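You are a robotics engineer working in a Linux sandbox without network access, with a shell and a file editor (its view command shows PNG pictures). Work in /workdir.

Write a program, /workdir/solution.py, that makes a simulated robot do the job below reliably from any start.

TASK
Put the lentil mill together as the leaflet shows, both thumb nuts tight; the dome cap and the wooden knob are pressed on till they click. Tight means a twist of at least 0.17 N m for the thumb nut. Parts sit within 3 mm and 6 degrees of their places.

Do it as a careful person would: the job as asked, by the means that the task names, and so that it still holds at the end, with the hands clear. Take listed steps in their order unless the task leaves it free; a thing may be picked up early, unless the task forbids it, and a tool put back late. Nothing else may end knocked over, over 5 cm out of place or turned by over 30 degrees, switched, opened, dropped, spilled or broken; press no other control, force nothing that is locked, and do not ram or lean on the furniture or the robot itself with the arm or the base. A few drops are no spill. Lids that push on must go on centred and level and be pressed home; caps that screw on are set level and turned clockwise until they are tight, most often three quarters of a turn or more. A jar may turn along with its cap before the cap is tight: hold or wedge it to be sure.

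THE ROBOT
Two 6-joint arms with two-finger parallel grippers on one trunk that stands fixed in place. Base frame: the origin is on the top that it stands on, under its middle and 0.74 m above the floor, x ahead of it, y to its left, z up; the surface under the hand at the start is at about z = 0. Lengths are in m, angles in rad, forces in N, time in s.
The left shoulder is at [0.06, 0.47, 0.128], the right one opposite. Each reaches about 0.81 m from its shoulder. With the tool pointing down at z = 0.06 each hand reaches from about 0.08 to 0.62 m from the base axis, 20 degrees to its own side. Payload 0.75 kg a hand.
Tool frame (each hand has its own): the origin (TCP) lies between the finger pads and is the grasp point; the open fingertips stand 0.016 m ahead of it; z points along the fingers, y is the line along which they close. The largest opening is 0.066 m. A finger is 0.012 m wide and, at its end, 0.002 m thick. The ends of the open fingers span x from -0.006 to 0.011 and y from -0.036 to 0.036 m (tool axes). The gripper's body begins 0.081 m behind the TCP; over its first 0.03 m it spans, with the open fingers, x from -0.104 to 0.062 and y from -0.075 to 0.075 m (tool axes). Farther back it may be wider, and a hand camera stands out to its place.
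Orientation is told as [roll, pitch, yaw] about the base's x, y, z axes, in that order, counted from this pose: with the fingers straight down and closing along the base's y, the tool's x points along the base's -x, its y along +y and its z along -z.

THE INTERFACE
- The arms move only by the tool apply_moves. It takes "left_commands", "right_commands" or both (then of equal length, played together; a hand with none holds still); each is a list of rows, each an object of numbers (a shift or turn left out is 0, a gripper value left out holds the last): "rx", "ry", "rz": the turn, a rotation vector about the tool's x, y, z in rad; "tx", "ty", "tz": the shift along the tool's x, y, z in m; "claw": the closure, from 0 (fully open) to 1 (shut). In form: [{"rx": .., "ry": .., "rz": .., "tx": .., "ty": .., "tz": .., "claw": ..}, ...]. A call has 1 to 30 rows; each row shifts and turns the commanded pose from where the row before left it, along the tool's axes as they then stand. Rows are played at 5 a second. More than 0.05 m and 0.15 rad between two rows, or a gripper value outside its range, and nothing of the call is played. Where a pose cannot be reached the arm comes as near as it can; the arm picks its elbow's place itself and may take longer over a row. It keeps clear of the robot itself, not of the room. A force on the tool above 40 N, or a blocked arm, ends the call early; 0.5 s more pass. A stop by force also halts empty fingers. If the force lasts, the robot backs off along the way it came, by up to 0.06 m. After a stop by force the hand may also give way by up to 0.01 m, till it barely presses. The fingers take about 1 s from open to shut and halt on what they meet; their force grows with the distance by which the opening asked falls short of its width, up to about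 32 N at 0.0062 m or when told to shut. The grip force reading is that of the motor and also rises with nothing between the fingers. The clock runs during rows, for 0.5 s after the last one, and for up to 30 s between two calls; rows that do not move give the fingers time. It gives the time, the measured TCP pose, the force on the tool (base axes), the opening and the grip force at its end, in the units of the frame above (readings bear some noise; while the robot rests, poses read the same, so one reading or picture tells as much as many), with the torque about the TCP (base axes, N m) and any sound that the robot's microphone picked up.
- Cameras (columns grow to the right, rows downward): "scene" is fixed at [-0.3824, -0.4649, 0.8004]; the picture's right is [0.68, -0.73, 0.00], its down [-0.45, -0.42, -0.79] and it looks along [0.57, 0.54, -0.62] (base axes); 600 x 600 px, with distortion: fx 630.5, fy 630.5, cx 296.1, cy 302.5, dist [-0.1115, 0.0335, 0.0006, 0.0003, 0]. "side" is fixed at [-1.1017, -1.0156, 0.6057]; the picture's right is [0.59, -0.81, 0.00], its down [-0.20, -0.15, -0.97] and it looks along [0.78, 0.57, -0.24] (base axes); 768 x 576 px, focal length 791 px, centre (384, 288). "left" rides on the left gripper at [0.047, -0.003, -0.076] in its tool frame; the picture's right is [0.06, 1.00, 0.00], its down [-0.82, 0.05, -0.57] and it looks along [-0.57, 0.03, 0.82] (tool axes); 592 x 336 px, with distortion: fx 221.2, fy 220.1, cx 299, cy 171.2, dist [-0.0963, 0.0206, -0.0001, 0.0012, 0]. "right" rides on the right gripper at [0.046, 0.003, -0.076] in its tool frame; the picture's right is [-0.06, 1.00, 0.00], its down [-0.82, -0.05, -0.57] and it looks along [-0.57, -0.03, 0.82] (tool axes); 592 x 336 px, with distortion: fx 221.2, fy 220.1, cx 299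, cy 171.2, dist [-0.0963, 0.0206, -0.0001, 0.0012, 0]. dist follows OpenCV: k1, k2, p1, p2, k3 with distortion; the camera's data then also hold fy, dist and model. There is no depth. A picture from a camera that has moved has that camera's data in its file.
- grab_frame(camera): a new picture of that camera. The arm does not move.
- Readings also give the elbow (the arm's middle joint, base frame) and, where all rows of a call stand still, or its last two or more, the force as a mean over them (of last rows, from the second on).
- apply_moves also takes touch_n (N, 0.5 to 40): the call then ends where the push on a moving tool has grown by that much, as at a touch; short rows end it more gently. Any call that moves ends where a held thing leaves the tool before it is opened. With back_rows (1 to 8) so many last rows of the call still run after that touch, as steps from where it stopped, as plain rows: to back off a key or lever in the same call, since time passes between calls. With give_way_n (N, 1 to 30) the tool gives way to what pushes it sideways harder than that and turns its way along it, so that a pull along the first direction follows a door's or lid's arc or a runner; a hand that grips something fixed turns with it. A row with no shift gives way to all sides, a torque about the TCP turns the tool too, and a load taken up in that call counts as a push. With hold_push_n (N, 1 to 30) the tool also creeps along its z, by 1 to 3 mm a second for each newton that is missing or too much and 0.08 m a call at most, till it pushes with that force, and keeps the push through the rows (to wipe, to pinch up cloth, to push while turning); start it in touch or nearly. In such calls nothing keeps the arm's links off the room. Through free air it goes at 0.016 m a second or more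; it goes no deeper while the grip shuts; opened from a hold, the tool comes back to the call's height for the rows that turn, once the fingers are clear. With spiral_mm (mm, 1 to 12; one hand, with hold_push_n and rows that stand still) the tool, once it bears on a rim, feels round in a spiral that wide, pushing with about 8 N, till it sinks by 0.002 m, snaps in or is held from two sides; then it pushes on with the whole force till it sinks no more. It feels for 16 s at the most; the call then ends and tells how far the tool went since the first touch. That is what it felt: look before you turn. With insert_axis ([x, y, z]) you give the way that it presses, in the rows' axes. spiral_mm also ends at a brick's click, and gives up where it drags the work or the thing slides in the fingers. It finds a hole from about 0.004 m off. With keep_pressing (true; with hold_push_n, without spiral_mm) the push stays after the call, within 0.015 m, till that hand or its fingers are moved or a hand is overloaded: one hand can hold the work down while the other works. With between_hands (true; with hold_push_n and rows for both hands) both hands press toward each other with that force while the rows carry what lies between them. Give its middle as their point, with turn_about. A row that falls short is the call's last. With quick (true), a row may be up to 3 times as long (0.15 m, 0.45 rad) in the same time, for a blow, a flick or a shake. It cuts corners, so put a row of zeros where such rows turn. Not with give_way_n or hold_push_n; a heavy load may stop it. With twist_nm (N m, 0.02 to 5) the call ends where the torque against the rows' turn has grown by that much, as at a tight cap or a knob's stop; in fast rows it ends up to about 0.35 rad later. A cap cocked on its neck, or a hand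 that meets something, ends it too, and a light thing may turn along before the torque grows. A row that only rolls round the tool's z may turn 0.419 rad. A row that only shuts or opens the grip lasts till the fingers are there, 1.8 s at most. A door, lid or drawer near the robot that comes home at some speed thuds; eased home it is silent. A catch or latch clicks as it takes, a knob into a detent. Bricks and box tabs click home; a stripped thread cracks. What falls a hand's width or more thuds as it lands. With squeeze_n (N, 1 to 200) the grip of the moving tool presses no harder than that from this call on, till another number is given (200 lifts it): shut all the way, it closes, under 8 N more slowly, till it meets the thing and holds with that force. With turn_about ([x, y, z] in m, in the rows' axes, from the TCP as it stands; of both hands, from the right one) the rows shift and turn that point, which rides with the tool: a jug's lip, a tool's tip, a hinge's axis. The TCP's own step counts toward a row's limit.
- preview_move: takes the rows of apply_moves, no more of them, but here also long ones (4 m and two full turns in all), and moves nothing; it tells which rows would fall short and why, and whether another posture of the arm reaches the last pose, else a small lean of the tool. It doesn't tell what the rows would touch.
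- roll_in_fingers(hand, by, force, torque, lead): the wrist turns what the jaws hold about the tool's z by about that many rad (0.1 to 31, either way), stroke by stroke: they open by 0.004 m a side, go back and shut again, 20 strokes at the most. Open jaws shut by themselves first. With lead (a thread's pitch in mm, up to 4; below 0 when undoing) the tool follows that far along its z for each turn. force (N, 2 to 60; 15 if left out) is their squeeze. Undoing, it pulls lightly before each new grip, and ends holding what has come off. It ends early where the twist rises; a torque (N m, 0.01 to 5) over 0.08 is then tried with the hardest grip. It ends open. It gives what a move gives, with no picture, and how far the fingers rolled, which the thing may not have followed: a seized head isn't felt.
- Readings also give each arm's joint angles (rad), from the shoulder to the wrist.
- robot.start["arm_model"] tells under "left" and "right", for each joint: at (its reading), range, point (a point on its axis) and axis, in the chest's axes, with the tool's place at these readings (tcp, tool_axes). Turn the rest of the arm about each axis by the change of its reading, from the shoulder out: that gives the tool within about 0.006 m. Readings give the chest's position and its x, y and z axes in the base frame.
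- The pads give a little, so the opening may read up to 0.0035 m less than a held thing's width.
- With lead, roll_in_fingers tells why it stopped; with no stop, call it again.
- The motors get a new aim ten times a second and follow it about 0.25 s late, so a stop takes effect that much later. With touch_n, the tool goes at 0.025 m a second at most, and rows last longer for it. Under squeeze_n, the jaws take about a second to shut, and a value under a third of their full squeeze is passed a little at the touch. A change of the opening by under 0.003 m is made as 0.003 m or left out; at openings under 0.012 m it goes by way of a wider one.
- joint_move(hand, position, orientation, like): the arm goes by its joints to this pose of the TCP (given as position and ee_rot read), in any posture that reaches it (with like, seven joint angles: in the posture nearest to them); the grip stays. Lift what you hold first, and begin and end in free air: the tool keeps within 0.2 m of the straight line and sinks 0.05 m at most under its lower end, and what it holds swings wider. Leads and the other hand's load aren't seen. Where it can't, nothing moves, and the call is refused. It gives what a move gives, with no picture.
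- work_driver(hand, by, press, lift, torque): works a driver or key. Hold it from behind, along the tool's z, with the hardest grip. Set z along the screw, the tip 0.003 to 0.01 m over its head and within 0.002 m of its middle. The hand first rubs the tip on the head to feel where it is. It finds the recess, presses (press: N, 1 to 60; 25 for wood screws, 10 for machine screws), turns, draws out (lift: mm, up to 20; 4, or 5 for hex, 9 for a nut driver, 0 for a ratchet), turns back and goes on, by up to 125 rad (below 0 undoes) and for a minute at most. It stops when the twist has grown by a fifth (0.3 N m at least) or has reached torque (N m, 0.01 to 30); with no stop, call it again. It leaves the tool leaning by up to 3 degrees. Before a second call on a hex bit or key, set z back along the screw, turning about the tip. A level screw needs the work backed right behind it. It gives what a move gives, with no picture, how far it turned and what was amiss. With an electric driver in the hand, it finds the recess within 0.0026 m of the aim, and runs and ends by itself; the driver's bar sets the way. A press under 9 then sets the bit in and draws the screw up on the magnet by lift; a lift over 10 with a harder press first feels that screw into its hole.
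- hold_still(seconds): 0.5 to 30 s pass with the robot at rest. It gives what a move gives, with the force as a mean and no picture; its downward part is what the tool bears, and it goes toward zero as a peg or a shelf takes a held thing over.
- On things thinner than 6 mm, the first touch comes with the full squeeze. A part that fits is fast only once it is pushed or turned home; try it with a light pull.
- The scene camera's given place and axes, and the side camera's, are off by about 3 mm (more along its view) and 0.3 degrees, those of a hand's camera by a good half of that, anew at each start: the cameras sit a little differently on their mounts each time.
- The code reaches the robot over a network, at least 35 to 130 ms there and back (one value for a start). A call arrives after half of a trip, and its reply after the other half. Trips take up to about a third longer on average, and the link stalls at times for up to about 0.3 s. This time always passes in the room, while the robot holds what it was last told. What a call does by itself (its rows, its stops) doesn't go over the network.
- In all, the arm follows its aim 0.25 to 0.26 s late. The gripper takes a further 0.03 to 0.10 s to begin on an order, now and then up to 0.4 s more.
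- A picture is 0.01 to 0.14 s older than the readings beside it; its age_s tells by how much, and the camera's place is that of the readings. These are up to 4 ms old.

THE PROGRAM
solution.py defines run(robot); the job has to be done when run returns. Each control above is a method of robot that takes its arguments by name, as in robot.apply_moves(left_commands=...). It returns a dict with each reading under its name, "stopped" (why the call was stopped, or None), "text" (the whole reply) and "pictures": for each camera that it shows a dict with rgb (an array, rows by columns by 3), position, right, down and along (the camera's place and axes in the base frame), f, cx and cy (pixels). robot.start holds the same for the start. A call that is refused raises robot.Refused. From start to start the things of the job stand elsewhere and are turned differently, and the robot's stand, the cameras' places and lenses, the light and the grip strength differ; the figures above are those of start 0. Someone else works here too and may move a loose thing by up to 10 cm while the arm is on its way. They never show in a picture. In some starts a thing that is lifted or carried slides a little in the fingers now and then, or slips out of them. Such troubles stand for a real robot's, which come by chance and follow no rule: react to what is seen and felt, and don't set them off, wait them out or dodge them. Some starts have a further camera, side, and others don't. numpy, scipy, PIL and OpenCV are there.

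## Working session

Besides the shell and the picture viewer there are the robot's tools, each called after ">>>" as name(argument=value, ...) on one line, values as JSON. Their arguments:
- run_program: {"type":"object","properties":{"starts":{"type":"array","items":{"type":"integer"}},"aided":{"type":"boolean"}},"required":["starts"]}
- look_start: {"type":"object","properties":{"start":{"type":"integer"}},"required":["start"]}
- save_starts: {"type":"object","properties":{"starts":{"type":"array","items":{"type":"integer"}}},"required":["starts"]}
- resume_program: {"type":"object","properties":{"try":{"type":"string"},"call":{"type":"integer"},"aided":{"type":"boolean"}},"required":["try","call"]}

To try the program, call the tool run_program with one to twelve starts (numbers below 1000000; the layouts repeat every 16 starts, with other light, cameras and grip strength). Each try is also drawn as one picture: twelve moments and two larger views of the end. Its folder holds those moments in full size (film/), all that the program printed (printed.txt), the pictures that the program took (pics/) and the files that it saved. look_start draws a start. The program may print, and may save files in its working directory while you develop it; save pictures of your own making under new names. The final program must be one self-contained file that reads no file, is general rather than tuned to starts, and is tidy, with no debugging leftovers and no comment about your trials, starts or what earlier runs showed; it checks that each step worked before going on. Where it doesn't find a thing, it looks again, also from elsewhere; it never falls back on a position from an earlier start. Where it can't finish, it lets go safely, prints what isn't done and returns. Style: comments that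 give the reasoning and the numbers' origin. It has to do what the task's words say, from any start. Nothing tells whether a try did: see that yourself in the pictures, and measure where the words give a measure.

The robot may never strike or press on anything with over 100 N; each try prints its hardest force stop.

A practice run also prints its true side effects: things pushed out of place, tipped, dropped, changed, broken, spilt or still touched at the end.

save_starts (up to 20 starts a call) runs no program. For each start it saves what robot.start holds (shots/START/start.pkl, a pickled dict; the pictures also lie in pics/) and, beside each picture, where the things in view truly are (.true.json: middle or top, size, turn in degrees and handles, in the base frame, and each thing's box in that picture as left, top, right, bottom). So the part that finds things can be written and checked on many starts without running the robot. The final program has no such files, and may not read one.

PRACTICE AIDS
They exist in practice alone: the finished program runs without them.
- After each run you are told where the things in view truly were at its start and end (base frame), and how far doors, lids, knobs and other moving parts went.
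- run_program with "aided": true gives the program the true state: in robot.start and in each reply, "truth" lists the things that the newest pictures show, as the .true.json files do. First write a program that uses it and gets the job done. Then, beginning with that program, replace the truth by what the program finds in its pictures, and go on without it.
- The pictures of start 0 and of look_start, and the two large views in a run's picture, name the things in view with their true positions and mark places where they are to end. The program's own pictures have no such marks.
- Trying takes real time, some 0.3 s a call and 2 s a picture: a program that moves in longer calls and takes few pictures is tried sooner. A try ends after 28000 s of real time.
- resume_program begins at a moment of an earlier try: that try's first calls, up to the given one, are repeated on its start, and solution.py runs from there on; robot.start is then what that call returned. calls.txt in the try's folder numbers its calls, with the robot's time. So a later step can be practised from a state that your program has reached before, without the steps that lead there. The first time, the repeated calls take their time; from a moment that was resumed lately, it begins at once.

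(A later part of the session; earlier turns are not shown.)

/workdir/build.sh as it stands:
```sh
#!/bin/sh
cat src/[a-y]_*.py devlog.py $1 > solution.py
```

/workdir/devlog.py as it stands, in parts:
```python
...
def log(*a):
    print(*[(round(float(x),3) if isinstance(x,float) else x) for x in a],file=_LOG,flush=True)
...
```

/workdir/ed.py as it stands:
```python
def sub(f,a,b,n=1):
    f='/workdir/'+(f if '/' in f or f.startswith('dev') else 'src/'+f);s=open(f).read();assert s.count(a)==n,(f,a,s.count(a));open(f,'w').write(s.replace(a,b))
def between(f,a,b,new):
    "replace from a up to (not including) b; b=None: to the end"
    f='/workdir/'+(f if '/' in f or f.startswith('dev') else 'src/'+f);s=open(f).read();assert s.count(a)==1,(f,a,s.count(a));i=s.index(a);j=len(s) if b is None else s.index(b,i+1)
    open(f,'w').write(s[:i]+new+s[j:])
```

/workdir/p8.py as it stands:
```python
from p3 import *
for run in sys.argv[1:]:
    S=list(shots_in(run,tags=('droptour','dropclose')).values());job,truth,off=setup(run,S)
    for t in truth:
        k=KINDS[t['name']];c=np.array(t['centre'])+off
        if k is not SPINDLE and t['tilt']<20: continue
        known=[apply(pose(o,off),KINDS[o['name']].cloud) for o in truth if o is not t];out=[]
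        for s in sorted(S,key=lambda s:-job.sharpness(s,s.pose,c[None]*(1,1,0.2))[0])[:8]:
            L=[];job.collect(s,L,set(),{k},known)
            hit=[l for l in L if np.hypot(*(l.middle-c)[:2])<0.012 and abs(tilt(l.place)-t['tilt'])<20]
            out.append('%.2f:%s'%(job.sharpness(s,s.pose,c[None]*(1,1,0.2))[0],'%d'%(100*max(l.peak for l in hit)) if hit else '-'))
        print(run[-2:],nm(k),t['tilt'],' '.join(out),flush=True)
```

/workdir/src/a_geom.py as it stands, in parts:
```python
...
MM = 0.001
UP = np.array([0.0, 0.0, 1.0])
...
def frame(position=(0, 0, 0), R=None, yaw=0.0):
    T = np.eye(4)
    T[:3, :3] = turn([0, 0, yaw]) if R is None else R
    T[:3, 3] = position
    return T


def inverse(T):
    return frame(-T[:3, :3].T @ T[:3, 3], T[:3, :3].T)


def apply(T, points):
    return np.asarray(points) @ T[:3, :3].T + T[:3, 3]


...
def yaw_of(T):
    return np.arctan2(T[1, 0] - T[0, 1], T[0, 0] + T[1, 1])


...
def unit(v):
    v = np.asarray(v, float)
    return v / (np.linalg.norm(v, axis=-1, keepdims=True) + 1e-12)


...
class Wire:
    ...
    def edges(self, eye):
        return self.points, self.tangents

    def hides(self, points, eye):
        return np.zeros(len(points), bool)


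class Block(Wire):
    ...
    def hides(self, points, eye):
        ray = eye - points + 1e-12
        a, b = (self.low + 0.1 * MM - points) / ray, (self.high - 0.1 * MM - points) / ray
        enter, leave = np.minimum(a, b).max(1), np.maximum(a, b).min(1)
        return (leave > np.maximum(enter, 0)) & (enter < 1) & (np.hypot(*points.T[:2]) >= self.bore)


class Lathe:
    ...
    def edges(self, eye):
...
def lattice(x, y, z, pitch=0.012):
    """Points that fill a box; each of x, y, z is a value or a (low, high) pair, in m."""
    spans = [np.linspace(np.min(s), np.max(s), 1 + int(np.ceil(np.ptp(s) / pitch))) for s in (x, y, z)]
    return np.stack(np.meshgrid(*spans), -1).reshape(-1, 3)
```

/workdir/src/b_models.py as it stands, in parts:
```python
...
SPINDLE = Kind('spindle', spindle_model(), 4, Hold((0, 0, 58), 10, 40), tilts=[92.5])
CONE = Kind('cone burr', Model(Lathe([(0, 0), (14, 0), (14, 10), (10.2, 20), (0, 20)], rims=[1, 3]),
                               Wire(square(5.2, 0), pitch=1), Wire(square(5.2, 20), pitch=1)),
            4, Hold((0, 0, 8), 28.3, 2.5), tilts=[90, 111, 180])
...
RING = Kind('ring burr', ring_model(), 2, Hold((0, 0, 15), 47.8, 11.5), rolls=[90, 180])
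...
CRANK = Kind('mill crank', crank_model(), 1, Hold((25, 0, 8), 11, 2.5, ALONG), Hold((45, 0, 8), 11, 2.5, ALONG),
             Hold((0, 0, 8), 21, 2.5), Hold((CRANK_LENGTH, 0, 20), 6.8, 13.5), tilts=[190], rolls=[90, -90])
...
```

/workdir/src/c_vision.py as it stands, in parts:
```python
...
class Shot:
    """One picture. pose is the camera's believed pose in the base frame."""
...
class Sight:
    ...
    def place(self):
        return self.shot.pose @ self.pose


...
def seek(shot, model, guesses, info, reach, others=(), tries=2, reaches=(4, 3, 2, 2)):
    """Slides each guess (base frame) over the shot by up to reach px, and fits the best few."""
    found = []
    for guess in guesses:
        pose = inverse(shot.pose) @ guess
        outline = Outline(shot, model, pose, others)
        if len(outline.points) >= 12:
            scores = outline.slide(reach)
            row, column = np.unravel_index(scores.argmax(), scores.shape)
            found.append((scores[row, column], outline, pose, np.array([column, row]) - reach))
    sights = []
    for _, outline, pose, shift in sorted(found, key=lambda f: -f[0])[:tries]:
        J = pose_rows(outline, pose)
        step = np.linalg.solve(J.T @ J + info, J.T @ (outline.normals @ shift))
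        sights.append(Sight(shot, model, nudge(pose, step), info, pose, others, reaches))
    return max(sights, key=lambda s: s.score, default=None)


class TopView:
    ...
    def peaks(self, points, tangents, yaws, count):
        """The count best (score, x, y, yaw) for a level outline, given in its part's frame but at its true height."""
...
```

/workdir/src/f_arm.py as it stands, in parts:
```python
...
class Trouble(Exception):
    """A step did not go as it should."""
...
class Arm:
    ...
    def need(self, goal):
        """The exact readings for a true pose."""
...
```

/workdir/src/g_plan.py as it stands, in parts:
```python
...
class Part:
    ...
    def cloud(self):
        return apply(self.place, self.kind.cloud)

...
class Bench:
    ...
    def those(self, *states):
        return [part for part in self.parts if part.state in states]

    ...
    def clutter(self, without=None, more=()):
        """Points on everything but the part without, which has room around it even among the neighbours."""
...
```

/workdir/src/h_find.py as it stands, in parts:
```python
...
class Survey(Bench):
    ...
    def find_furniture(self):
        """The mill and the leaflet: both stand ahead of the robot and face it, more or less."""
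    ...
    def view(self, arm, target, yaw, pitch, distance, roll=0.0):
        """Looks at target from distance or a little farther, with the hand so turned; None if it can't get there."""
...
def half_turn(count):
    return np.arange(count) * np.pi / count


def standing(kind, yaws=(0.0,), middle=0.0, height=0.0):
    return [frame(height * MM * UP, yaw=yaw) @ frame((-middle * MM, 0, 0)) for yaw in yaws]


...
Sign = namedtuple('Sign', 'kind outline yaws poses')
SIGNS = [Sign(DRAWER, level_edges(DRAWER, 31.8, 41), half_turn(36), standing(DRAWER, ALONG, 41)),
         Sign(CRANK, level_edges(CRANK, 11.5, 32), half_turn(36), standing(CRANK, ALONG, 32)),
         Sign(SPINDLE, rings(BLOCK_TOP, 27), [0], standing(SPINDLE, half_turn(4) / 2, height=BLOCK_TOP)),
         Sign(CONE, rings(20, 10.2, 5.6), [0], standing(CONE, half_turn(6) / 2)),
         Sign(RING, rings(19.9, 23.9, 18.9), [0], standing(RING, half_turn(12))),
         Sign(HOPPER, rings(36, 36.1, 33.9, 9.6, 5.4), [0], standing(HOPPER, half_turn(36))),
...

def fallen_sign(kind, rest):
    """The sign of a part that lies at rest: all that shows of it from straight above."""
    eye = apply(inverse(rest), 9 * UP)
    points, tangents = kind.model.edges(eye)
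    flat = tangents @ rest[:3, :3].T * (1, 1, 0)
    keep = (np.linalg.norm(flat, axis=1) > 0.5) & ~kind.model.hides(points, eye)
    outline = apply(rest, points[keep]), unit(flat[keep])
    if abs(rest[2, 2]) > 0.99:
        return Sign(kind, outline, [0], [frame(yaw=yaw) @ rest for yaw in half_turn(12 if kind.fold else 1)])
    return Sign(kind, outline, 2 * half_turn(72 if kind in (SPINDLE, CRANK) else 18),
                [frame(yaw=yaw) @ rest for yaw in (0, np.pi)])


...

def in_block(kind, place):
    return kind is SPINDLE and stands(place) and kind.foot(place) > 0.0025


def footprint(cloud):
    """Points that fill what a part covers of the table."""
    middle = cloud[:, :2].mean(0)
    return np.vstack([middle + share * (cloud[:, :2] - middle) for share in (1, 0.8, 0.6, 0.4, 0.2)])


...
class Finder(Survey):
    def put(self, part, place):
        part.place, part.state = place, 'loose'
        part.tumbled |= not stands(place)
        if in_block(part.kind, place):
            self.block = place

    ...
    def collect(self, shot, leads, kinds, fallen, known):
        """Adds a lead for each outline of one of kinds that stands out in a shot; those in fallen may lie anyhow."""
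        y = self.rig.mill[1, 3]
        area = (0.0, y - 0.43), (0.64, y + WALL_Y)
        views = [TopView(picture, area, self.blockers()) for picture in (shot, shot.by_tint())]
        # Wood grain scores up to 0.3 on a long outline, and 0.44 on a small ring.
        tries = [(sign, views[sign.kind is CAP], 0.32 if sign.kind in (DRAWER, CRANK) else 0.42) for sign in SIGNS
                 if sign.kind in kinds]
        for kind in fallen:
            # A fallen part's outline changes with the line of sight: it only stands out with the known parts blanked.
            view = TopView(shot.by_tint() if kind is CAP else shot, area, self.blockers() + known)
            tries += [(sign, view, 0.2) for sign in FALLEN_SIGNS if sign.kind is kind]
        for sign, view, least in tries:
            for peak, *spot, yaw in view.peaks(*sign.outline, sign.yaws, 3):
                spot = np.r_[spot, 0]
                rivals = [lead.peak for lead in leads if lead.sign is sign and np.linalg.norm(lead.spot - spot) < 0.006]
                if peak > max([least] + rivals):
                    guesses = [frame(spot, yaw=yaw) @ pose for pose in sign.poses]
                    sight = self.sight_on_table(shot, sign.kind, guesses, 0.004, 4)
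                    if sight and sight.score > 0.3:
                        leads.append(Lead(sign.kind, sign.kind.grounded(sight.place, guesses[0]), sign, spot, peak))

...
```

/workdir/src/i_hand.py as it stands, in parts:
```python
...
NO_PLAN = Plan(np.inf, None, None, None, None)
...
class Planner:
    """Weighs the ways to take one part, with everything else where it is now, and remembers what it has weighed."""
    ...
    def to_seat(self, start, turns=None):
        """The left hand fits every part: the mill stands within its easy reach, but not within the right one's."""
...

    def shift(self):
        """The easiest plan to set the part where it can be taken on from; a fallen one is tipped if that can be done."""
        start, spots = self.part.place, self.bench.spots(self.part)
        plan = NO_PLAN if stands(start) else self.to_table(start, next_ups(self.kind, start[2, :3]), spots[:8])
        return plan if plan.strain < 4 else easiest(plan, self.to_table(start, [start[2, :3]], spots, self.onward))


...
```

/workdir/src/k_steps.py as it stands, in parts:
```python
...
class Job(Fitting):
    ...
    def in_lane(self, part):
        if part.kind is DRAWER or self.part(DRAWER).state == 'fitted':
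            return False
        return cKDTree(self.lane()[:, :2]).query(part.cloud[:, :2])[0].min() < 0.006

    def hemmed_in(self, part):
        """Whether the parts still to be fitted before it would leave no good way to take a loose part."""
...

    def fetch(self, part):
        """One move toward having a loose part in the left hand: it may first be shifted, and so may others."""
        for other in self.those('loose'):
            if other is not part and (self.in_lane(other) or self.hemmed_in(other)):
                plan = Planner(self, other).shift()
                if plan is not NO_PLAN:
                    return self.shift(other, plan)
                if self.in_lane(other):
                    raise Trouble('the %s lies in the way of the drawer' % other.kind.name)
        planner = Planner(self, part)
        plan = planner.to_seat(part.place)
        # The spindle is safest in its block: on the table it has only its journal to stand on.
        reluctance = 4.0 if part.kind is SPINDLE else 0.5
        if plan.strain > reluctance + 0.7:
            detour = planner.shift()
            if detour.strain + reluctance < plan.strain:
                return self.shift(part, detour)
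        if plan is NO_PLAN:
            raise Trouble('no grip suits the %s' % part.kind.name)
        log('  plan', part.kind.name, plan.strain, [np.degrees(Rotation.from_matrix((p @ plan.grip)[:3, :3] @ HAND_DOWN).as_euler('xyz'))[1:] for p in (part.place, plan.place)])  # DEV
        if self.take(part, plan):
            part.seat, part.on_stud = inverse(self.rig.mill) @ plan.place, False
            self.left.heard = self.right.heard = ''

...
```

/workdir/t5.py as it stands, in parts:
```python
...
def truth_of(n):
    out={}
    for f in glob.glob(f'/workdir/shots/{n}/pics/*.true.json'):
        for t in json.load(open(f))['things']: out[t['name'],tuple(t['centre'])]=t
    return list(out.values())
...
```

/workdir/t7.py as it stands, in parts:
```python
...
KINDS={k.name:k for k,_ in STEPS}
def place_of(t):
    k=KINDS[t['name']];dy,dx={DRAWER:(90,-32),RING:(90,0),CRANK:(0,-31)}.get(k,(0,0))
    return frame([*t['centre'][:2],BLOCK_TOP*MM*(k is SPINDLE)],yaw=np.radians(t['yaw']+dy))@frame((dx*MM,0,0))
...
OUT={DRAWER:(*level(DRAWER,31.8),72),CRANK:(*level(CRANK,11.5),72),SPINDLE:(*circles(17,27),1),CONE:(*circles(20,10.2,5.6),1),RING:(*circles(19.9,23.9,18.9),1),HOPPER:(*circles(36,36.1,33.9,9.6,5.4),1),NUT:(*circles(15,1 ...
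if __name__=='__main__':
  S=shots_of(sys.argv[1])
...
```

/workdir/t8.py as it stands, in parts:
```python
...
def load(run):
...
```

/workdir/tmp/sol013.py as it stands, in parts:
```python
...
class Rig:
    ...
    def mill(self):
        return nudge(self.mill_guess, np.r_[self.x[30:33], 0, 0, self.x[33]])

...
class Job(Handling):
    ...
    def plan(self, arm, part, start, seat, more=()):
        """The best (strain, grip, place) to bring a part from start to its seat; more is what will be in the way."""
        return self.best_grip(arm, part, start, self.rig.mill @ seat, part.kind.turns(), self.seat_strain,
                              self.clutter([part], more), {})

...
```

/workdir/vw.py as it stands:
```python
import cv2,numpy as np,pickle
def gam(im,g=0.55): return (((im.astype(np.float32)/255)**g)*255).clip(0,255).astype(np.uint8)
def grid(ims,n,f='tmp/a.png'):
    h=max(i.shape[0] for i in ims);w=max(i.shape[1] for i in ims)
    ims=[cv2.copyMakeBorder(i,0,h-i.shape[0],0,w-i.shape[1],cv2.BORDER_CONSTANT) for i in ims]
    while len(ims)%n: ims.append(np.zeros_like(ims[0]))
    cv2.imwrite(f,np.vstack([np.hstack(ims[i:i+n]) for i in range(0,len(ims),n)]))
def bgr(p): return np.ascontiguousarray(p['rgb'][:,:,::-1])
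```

```bash
cd /workdir && export OPENBLAS_NUM_THREADS=1 && python3 - <<'E'
from ed import *
between('c_vision.py',"        found = []\n        for _ in range(count):\n            _, score",None,'''        return self.best_of(best, heading, grown, margin, count)

    def leaning_peaks(self, points, tangents, count):
        """The same for a tall round thing, given by its edges as seen from its -x: it leans away from the camera."""
        height, width = self.field.shape[:2]
        foot = complex(*(self.eye[:2] - self.corner)) / MM
        cells = np.arange(width) + 1j * np.arange(height)[:, None] - foot
        bearing, scores = cells / (np.abs(cells) + 1e-9), np.zeros((height, width), np.float32)
        for (x, y, z), tangent in zip(points, tangents):
            at = foot + (cells + bearing * complex(x, y) / MM) * (self.eye[2] - self.LEVEL) / max(0.02, self.eye[2] - z)
            field = cv2.remap(self.field, np.dstack([at.real, at.imag]).astype(np.float32), None, cv2.INTER_LINEAR)
            along = (bearing * complex(tangent[0] + tangent[2], tangent[1])) ** 2
            scores -= (field[..., 0] * along.real + field[..., 1] * along.imag) / len(points)
        return self.best_of(scores, 0 * scores, 1.0, 12, count)

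    def best_of(self, scores, heading, grown, apart, count):
        found = []
        for _ in range(count):
            _, score, _, (u, v) = cv2.minMaxLoc(scores)
            at = self.eye[:2] + (self.corner + np.array([u, v]) * MM - self.eye[:2]) / grown
            found.append((score, *at, heading[v, u]))
            cv2.circle(scores, (u, v), apart, 0, -1)
        return found
''')
between('h_find.py',"def fallen_sign(kind, rest):","def in_block",'''def shown_edges(kind, rest, eye):
    """The edge points and tangents that show from eye, of a part that lies at rest."""
    eye = apply(inverse(rest), eye)
    points, tangents = kind.model.edges(eye)
    keep = tangents.any(1) & ~kind.model.hides(points, eye)
    return apply(rest, points[keep]), tangents[keep] @ rest[:3, :3].T


def fallen_sign(kind, rest):
    """The sign of a part that lies at rest: all that shows of it from straight above."""
    points, tangents = shown_edges(kind, rest, 9 * UP)
    level = np.hypot(*tangents.T[:2]) > 0.5
    outline = points[level], unit(tangents[level] * (1, 1, 0))
    if abs(rest[2, 2]) > 0.99:
        return Sign(kind, outline, [0], [frame(yaw=yaw) @ rest for yaw in half_turn(12 if kind.fold else 1)])
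    return Sign(kind, outline, 2 * half_turn(72 if kind in (SPINDLE, CRANK) else 18),
                [frame(yaw=yaw) @ rest for yaw in (0, np.pi)])


FALLEN_SIGNS = [fallen_sign(sign.kind, rest) for sign in SIGNS for rest in sign.kind.rests[1:]]
# Dropped straight, the spindle stays standing on its journal.
FALLEN_SIGNS.append(Sign(SPINDLE, [edges[::2] for edges in shown_edges(SPINDLE, SPINDLE.rests[0], (-0.12, 0, 0.226))],
                         None, standing(SPINDLE, half_turn(4) / 2, height=12)))


''')
sub('h_find.py',"""            for peak, *spot, yaw in view.peaks(*sign.outline, sign.yaws, 3):
""","""            peaks = view.leaning_peaks(*sign.outline, 4) if sign.yaws is None else view.peaks(*sign.outline, sign.yaws, 3)
            for peak, *spot, yaw in peaks:
""")
E
sed -i 's/if k is not SPINDLE and t\[.tilt.\]<20: continue/if k is not SPINDLE: continue/' p8.py; (python3 p8.py 022_start65 022_start41 > tmp/o1 2>&1 &  python3 p8.py 022_start38 022_start42 > tmp/o2 2>&1; wait); cat tmp/o1 tmp/o2 | cut -c1-200
```

```text
65 spin 0 0.95:38 0.94:36 0.89:28 0.86:- 0.78:29 0.69:- 0.47:- 0.42:-
41 spin 0 0.95:38 0.86:32 0.84:42 0.75:36 0.72:43 0.61:20 0.60:- 0.54:-
38 spin 0 0.98:29 0.89:25 0.88:40 0.85:36 0.75:34 0.51:- 0.44:- 0.00:-
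42 spin 0 0.90:- 0.87:34 0.84:47 0.83:43 0.73:43 0.61:- 0.54:- 0.48:-
```

```bash
cd /workdir && export OPENBLAS_NUM_THREADS=1 && cat > sim2.py <<'E'
# kinematic stand-in: planner coverage. args: seeds mode(0 plain,1 moved,2 fallen)
from lib2 import *
import lib2,json,time
from t7 import place_of,KINDS
def nm(k): return k.name.split()[-1 if k not in(CONE,RING) else 0][:4]
def tilt(p): return round(np.degrees(np.arccos(np.clip(p[2,2],-1,1))))
_T={}
def layout(n):
    if n not in _T:
        out={}
        for f in glob.glob(f'/workdir/shots/{n}/pics/*.true.json'):
            t=json.load(open(f))
            for x in t if isinstance(t,list) else t['things']: out[x['name'],round(x['centre'][0],2),round(x['centre'][1],2)]=x
        _T[n]=list(out.values())
    return _T[n]
def make(seed):
    rng=np.random.default_rng(seed);T=layout(seed%16)
    class Rb: start=st
    job=Job(Rb);m=[t for t in T if 'mill' in t['name'] and 'crank' not in t['name'] and 'leaf' not in t['name']][0]
    job.rig.mill_guess=frame((0.345,min((.07,.12,.17),key=lambda y:abs(y-m['centre'][1])),0))
    lt=[t for t in T if 'leaflet' in t['name']][0];job.leaflet=frame((lt['centre'][0]-0.1,lt['centre'][1],0))
    for o in(0,15): job.rig.x[o:o+6]=rng.normal(size=6)*np.radians([1.3,.6,.6,3,1,2.5])
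    for p in job.parts: p.state='gone'
    for t in T:
        if t['name'] in KINDS:
            p=next((p for p in job.parts if p.kind.name==t['name'] and p.state=='gone'),None)
            if p: job.put(p,place_of(t))
    for p in job.those('gone'): p.state='fitted';p.place=job.rig.mill@p.seat
    for a in job.arms: a.q=a.home
    return job,rng
def free_pose(job,rng,part,R,centre,radius):
    cl=job.clutter(part);cl=cl[cl[:,2]<0.1]
    cl=np.vstack([cl]+[a.chain.shoulder*(1,1,0)+lattice((-0.1,0.1),(-0.1,0.1),0,0.01) for a in job.arms])
    tree=cKDTree(cl[:,:2])
    for _ in range(200):
        a=rng.uniform(0,6.3);pl=frame(centre+radius*np.sqrt(rng.uniform(0.1,1))*np.array([np.cos(a),np.sin(a),0]))@R()
        if tree.query(footprint(apply(pl,part.kind.cloud)))[0].min()>0.008 and pl[0,3]>0.07: return pl
def play(seed,mode):
    job,rng=make(seed);out=[];t0=time.time();ps=job.those('loose');victim=ps[rng.integers(len(ps))]
    if mode==2:
        ps=[p for p in ps if len(p.kind.rests)>1];victim=ps[rng.integers(len(ps))]
    hit=[mode==0];note=['']
    def take(part,plan):
        if part is victim and not hit[0]:
            hit[0]=True;k=part.kind;c=part.place[:3,3]*(1,1,0)
            if mode==1:
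                R=lambda:frame(part.place[:3,3]*(0,0,1),yaw=yaw_of(part.place)+rng.uniform(-.5,.5));pl=free_pose(job,rng,part,R,c,0.1)
                if k is SPINDLE: pl=None
            else:
                r=k.rests[rng.integers(k is not SPINDLE,len(k.rests))];R=lambda:frame(yaw=rng.uniform(0,6.3))@r;pl=free_pose(job,rng,part,R,c,0.08)
            if pl is not None: job.put(part,pl);note[0]=f'[{nm(k)}^{tilt(pl)} {pl[0,3]*1e3:.0f},{pl[1,3]*1e3:.0f}]';out.append('*');return False
        a=plan.arm;a.held,a.hold,a.grip,part.state=part,plan.hold,inverse(plan.grip),'held'
        a.need(part.place@plan.grip);a.need(plan.place@plan.grip)
        out.append(f'{nm(part.kind)}{a.side[0].upper()}{plan.strain:.1f}');return True
    def set_down(arm,place):
        p=arm.held;arm.held=None
        if p.kind is CRANK and 0.3<abs(place[2,1])<0.9: place=frame(place[:3,3]*(1,1,0),yaw=np.arctan2(*place[1::-1,0]))@CRANK.rests[2 if place[2,1]>0 else 3]
        p.place,p.state=place,'loose';out[-1]+=f'>{tilt(place)}'
    job.take,job.set_down=take,set_down;fail=''
    for part in job.parts:
        for n in range(12):
            if part.state!='loose': break
            try: job.fetch(part)
            except Trouble as e: fail+=f' FAIL {e} ({part.place[0,3]*1e3:.0f},{part.place[1,3]*1e3:.0f})^{tilt(part.place)}';break
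        else: fail+=' LOOP '+nm(part.kind)
        part.state,part.place,job.left.held='fitted',job.rig.mill@part.seat,None
    return job,note[0],fail,out,time.time()-t0
if __name__=='__main__':
  bad=0;ts=[]
  for seed in eval(sys.argv[1]):
    job,note,fail,out,dt=play(seed,int(sys.argv[2]));ts.append(dt);bad+=bool(fail)
    if fail or len(sys.argv)>3: print(seed,f'{dt:.0f}s',note,fail,' '.join(out) if len(sys.argv)>3 else '',flush=True)
  print('bad',bad,'of',len(ts),'time',np.mean(ts).round(1),np.max(ts).round(1))
E
(python3 sim2.py "range(16)" 0 v > tmp/o1 2>&1 &  python3 sim2.py "range(100,164)" 1 > tmp/o2 2>&1; wait); cat tmp/o1 tmp/o2 | cut -c1-250
```

```text
Traceback (most recent call last):
  File "/workdir/sim2.py", line 71, in <module>
    job,note,fail,out,dt=play(seed,int(sys.argv[2]));ts.append(dt);bad+=bool(fail)
                         ~~~~^^^^^^^^^^^^^^^^^^^^^^^
  File "/workdir/sim2.py", line 39, in play
    job,rng=make(seed);out=[];t0=time.time();ps=job.those('loose');victim=ps[rng.integers(len(ps))]
            ~~~~^^^^^^
  File "/workdir/sim2.py", line 19, in make
    job=Job(Rb);m=[t for t in T if 'mill' in t['name'] and 'crank' not in t['name'] and 'leaf' not in t['name']][0]
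                  ~~~~~~~~~~~~~~~~~~~~~~~~~~~~~~~~~~~~~~~~~~~~~~~~~~~~~~~~~~~~~~~~~~~~~~~~~~~~~~~~~~~~~~~~~~~~~~^^^
IndexError: list index out of range
Traceback (most recent call last):
  File "/workdir/sim2.py", line 71, in <module>
    job,note,fail,out,dt=play(seed,int(sys.argv[2]));ts.append(dt);bad+=bool(fail)
                         ~~~~^^^^^^^^^^^^^^^^^^^^^^^
  File "/workdir/sim2.py", line 39, in play
    job,rng=make(seed);out=[];t0=time.time();ps=job.those('loose');victim=ps[rng.integers(len(ps))]
            ~~~~^^^^^^
  File "/workdir/sim2.py", line 19, in make
    job=Job(Rb);m=[t for t in T if 'mill' in t['name'] and 'crank' not in t['name'] and 'leaf' not in t['name']][0]
                  ~~~~~~~~~~~~~~~~~~~~~~~~~~~~~~~~~~~~~~~~~~~~~~~~~~~~~~~~~~~~~~~~~~~~~~~~~~~~~~~~~~~~~~~~~~~~~~^^^
IndexError: list index out of range
```

```bash
cd /workdir && export OPENBLAS_NUM_THREADS=1 && python3 -c "
from sim2 import *
for t in layout(0):
    if t['name'] not in KINDS: print(t['name'],t['centre'],t.get('size'))
for n in range(16): print(n,sum(t['name'] in KINDS for t in layout(n)),end='; ')
"
```

```text
mung bean box [0.308, -0.441, 0.02] [0.068, 0.042, 0.04]
red pepper tin [0.232, -0.441, 0.02] [0.045, 0.045, 0.04]
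wheat box [0.382, -0.441, 0.02] [0.068, 0.042, 0.04]
brown carton left bottom flap [0.258, -0.595, 0.011] None
brown carton left wall [0.35, -0.595, 0.011] None
0 11; 1 11; 2 11; 3 11; 4 11; 5 11; 6 11; 7 11; 8 11; 9 11; 10 11; 11 11; 12 11; 13 11; 14 11; 15 11; 
```

```bash
cd /workdir && export OPENBLAS_NUM_THREADS=1 && python3 - <<'E'
from lib2 import *
import lib2
lib2.keep=lambda *a,**k:None
F={}
for n in range(16):
    s=pickle.load(open(f'shots/{n}/start.pkl','rb'))
    class Rb: start=s
    job=Job(Rb);job.room_shots=lambda:[Shot(s['pictures'][c]) for c in('scene','side') if c in s['pictures']]
    job.find_furniture();F[n]=(job.rig.mill_guess[1,3],job.leaflet);print(n,job.rig.mill_guess[:2,3],job.leaflet is not None and job.leaflet[:2,3],end='; ')
pickle.dump(F,open('tmp/furn.pkl','wb'))
from ed import *
between('./sim2.py',"    job=Job(Rb);m=","    for o in(0,15)","""    job=Job(Rb);my,lf=pickle.load(open('/workdir/tmp/furn.pkl','rb'))[seed%16];my=min((.07,.12,.17),key=lambda y:abs(y-my))
    job.rig.mill_guess=frame((0.345,my,0));job.leaflet=lf
""")
E
(python3 sim2.py "range(16)" 0 v > tmp/o1 2>&1 &  python3 sim2.py "range(100,164)" 1 > tmp/o2 2>&1; wait); cat tmp/o1 tmp/o2 | cut -c1-250
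```

```text
0 [0.347 0.123] [0.504 0.096]; 1 [0.348 0.072] [0.49  0.148]; 2 [0.34  0.065] [0.489 0.029]; 3 [0.346 0.072] [0.514 0.017]; 4 [0.348 0.079] [0.495 0.134]; 5 [0.347 0.073] [0.528 0.128]; 6 [0.344 0.067] [0.517 0.017]; 7 [0.336 0.074] [0.499 0.082]; 8 [0.346 0.179] [0.527 0.254]; 9 [0.347 0.068] [ 0.473 -0.013]; 10 [0.356 0.077] [0.536 0.165]; 11 [0.35 0.07] [0.498 0.066]; 12 [0.346 0.071] [0.498 0.096]; 13 [0.343 0.065] [0.527 0.092]; 14 [0.346 0.128] [0.528 0.162]; 15 [0.349 0.066] [0.506 0.093]; 0 4s   cranL0.5>0 drawL1.9>0 drawL0.7 spinL1.1 coneR2.6>0 coneL2.0 ringL0.1 hoppL0.7 nutL0.1 nutL0.2 collR0.7>0 collL0.2 cranL0.0 capR0.2>0 capL0.2 knobR0.2>0 knobL0.1
1 4s   collL0.1>0 drawL0.6 spinL2.0 coneR2.0>0 coneL2.0 ringL0.4 hoppL0.7 nutL0.1 nutL0.7 collL0.1 cranR1.2>0 cranL0.3 capR0.6>0 capL0.0 knobR0.7>0 knobL0.6
2 4s   ringL0.5>0 drawL1.8 spinL2.0 coneR2.0>0 coneL2.0 ringL0.1 hoppL0.7 nutL0.0 nutL0.7 collL0.6 cranR1.4>0 cranL0.0 capR0.2>0 capL0.2 knobR0.7>0 knobL0.6
3 4s   coneL2.0>0 cranL1.0>0 drawL0.6 spinL1.1 coneL2.0 ringR0.8>0 ringL0.1 hoppL0.7 nutL0.1 nutL0.7 collR0.5>0 collL0.1 cranL0.4 capR0.5>0 capL0.0 knobR1.0>0 knobL0.6
4 4s   nutL0.8>0 drawL0.6 spinL2.0 coneL3.1 ringL0.6 hoppL1.6 nutL0.2 nutL0.8 collR1.2>0 collL0.2 cranR1.2>0 cranL0.6 capL0.1 knobR0.6>0 knobL0.6
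5 3s   drawL0.6 spinL2.2 coneL2.0 ringL1.7 hoppL0.6 nutL0.1 nutR0.7>0 nutL0.7 collL0.2 cranR1.2>0 cranL0.6 capR0.2>0 capL0.0 knobR0.6>0 knobL0.6
6 4s   drawL2.1 spinL2.0 coneR2.3>0 coneL2.0 ringL0.2 hoppL0.6 nutL1.8>0 nutL0.2 nutL0.6 collR0.2>0 collL0.1 cranR0.7>0 cranL0.1 capR0.2>0 capL0.2 knobL2.2
7 4s   ringR0.3>0 drawL0.6 spinL2.1 coneL2.0>0 coneL2.0 ringL0.3 hoppL0.7 nutL0.2 nutL0.7 collR0.2>0 collL0.0 cranR0.9>0 cranL0.2 capL1.1 knobR2.9>0 knobL0.6
8 3s   knobL0.1>0 drawL0.8>0 drawL0.5 spinL0.1 coneL2.2 ringL0.0 hoppL1.4 nutL0.2 nutL0.0 collR0.0>0 collL0.0 cranL0.4 capL1.1 knobL0.0
9 4s   coneL2.1>0 nutL0.6>0 drawL0.9 spinL1.7 coneL2.1>0 coneL2.0 ringL1.2 hoppL0.7 nutL0.0 nutL0.6 collR0.2>0 collL0.1 cranR1.3>0 cranL0.6 capR0.2>0 capL0.1 knobL0.8
10 5s   nutL1.7>0 capR0.5>0 drawL1.7 spinL1.5 coneR2.3>0 coneL2.0 ringR0.7>0 ringL0.0 hoppL0.7 nutR0.2>0 nutL0.0 nutL0.7 collL0.1 cranR1.6>0 cranL0.0 capL0.3 knobL1.2
11 3s   collR0.2>0 drawL0.8 spinL2.0 coneL2.0 ringR0.5>0 ringL0.1 hoppL0.7 nutR1.5>0 nutL0.0 nutL0.8 collL0.1 cranR1.0>0 cranL0.0 capR0.2>0 capL0.1 knobR0.6>0 knobL0.6
12 5s   nutL0.2>0 drawL1.6>0 drawL0.6 spinL1.5 coneR2.0>0 coneL2.0 ringR0.4>0 ringL0.1 hoppL1.7 nutL0.1 nutL0.7 collR0.2>0 collL0.1 cranL0.7 capL1.6 knobR2.0>0 knobL0.8
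13 4s   ringL0.1>0 drawL0.7 spinL2.4 coneR2.0>0 coneL2.0 ringL0.0 hoppL0.6 nutL0.0 nutL2.4>0 nutL0.8 collL0.8 cranR0.4>0 cranL0.0 capL0.6 knobR0.7>0 knobL0.6
14 3s   ringL0.0>0 collL1.4>0 drawL0.6 spinL2.0 coneL2.0 ringL0.0 hoppL1.4 nutL0.2 nutL0.1 collL0.6 cranR0.2>0 cranL0.1 capR0.2>0 capL0.2 knobR0.1>0 knobL0.0
15 4s   collL0.8>0 drawL1.6 spinL1.5 coneL2.0 ringR1.9>0 ringL0.2 hoppL0.6 nutL0.0 nutL0.7 collL0.5 cranR1.6>0 cranL1.0 capR0.5>0 capL0.2 knobR0.9>0 knobL0.6
bad 0 of 16 time 3.8 5.3
bad 0 of 64 time 4.1 6.5
```

```bash
cd /workdir && export OPENBLAS_NUM_THREADS=1 && (timeout 560 python3 sim2.py "range(200,250)" 2 > tmp/o1 2>&1 &  timeout 560 python3 sim2.py "range(250,300)" 2 > tmp/o2 2>&1; wait); cat tmp/o1 tmp/o2 | cut -c1-250
```

```text
214 4s [knob^71 446,-2]  FAIL no grip suits the wooden knob (446,-2)^71 
224 4s [ring^90 312,-24]  FAIL no grip suits the ring burr (312,-24)^90 
bad 2 of 50 time 5.3 16.4
292 4s [nut^45 228,90]  FAIL the thumb nut lies in the way of the drawer (205,197)^0 
293 3s [ring^90 79,-36]  FAIL no grip suits the ring burr (79,-36)^90 
bad 2 of 50 time 5.0 13.2
```

```bash
cd /workdir && export OPENBLAS_NUM_THREADS=1 && python3 - <<'E'
from ed import *
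between('k_steps.py',"    def fetch(self, part):","        log('  plan'",'''    def free(self, part):
        """Shifts a neighbour of a part that the fingers can't get at."""
        gaps = {other: cKDTree(part.cloud[:, :2]).query(other.cloud[:, :2])[0].min()
                for other in self.those('loose') if other is not part}
        for other in sorted(gaps, key=gaps.get):
            plan = Planner(self, other, around=part).shift() if gaps[other] < 0.04 else NO_PLAN
            if plan is not NO_PLAN:
                return self.shift(other, plan)
        raise Trouble('no grip suits the %s' % part.kind.name)

    def fetch(self, part):
        """One move toward having a loose part in the left hand: it may first be shifted, and so may others."""
        for other in self.those('loose'):
            if other is not part and (self.in_lane(other) or self.hemmed_in(other)):
                plan = Planner(self, other).shift()
                if plan is not NO_PLAN:
                    return self.shift(other, plan)
                if self.in_lane(other):
                    return self.free(other)
        planner = Planner(self, part)
        plan = planner.to_seat(part.place)
        # The spindle is safest in its block: on the table it has only its journal to stand on.
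        reluctance = 4.0 if part.kind is SPINDLE else 0.5
        if plan.strain > reluctance + 0.7:
            detour = planner.shift()
            if detour.strain + reluctance < plan.strain:
                return self.shift(part, detour)
        if plan is NO_PLAN:
            return self.free(part)
''')
sub('k_steps.py',"Planner(self, other, around=part).shift()","Planner(self, other).shift(part)")
sub('i_hand.py','''    def shift(self):
        """The easiest plan to set the part where it can be taken on from; a fallen one is tipped if that can be done."""
        start, spots = self.part.place, self.bench.spots(self.part)
''','''    def shift(self, shunned=None):
        """The easiest plan to set the part where it can be taken on from; a fallen one is tipped if that can be done."""
        start, spots = self.part.place, self.bench.spots(self.part)
        if shunned:
            spots = [spot for spot in spots if np.linalg.norm(spot - shunned.place[:3, 3]) > 0.1]
''')
E
python3 sim2.py "[214,224,292,293]" 2 v | cut -c1-300; ./build.sh e0.py && python3 -c "import solution" && cp -r src old/src_023
```

```text
214 4s [knob^71 446,-2]  FAIL no grip suits the wooden knob (446,-2)^71 * drawL2.0 spinL2.2 coneR2.3>0 coneL2.0 ringL0.3 hoppL0.6 nutL1.8>0 nutL0.2 nutL0.8 collR0.2>0 collL0.1 cranR0.7>0 cranL0.1 capR0.2>0 capL0.2
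224 4s [ring^90 312,-24]  FAIL no grip suits the ring burr (312,-24)^90 cranL0.5>0 drawL1.9>0 drawL0.7 spinL1.1 coneR2.7>0 coneL2.0 * cranL0.1>0 hoppL0.7 nutL0.1 nutL0.1 collR0.9>0 collL0.2 cranL0.0 capR0.2>0 capL0.2 knobL1.2
292 5s [nut^45 228,90]  * drawL0.6>0 nutL1.7>0 drawL0.6 spinL2.1 coneL3.1 ringL0.6 hoppL1.6 nutL0.2 nutR0.7>0 nutL0.7 collR0.7>0 collL0.0 cranR1.2>0 cranL0.6 capL0.1 knobR0.6>0 knobL0.6
293 3s [ring^90 79,-36]  FAIL no grip suits the ring burr (79,-36)^90 drawL0.6 spinL2.2 coneL2.0 * hoppL0.6 nutL0.1 nutR0.7>0 nutL0.7 collL0.2 cranR1.2>0 cranL0.6 capR0.2>0 capL0.0 knobR0.6>0 knobL0.6
bad 3 of 4 time 4.0 4.7
```

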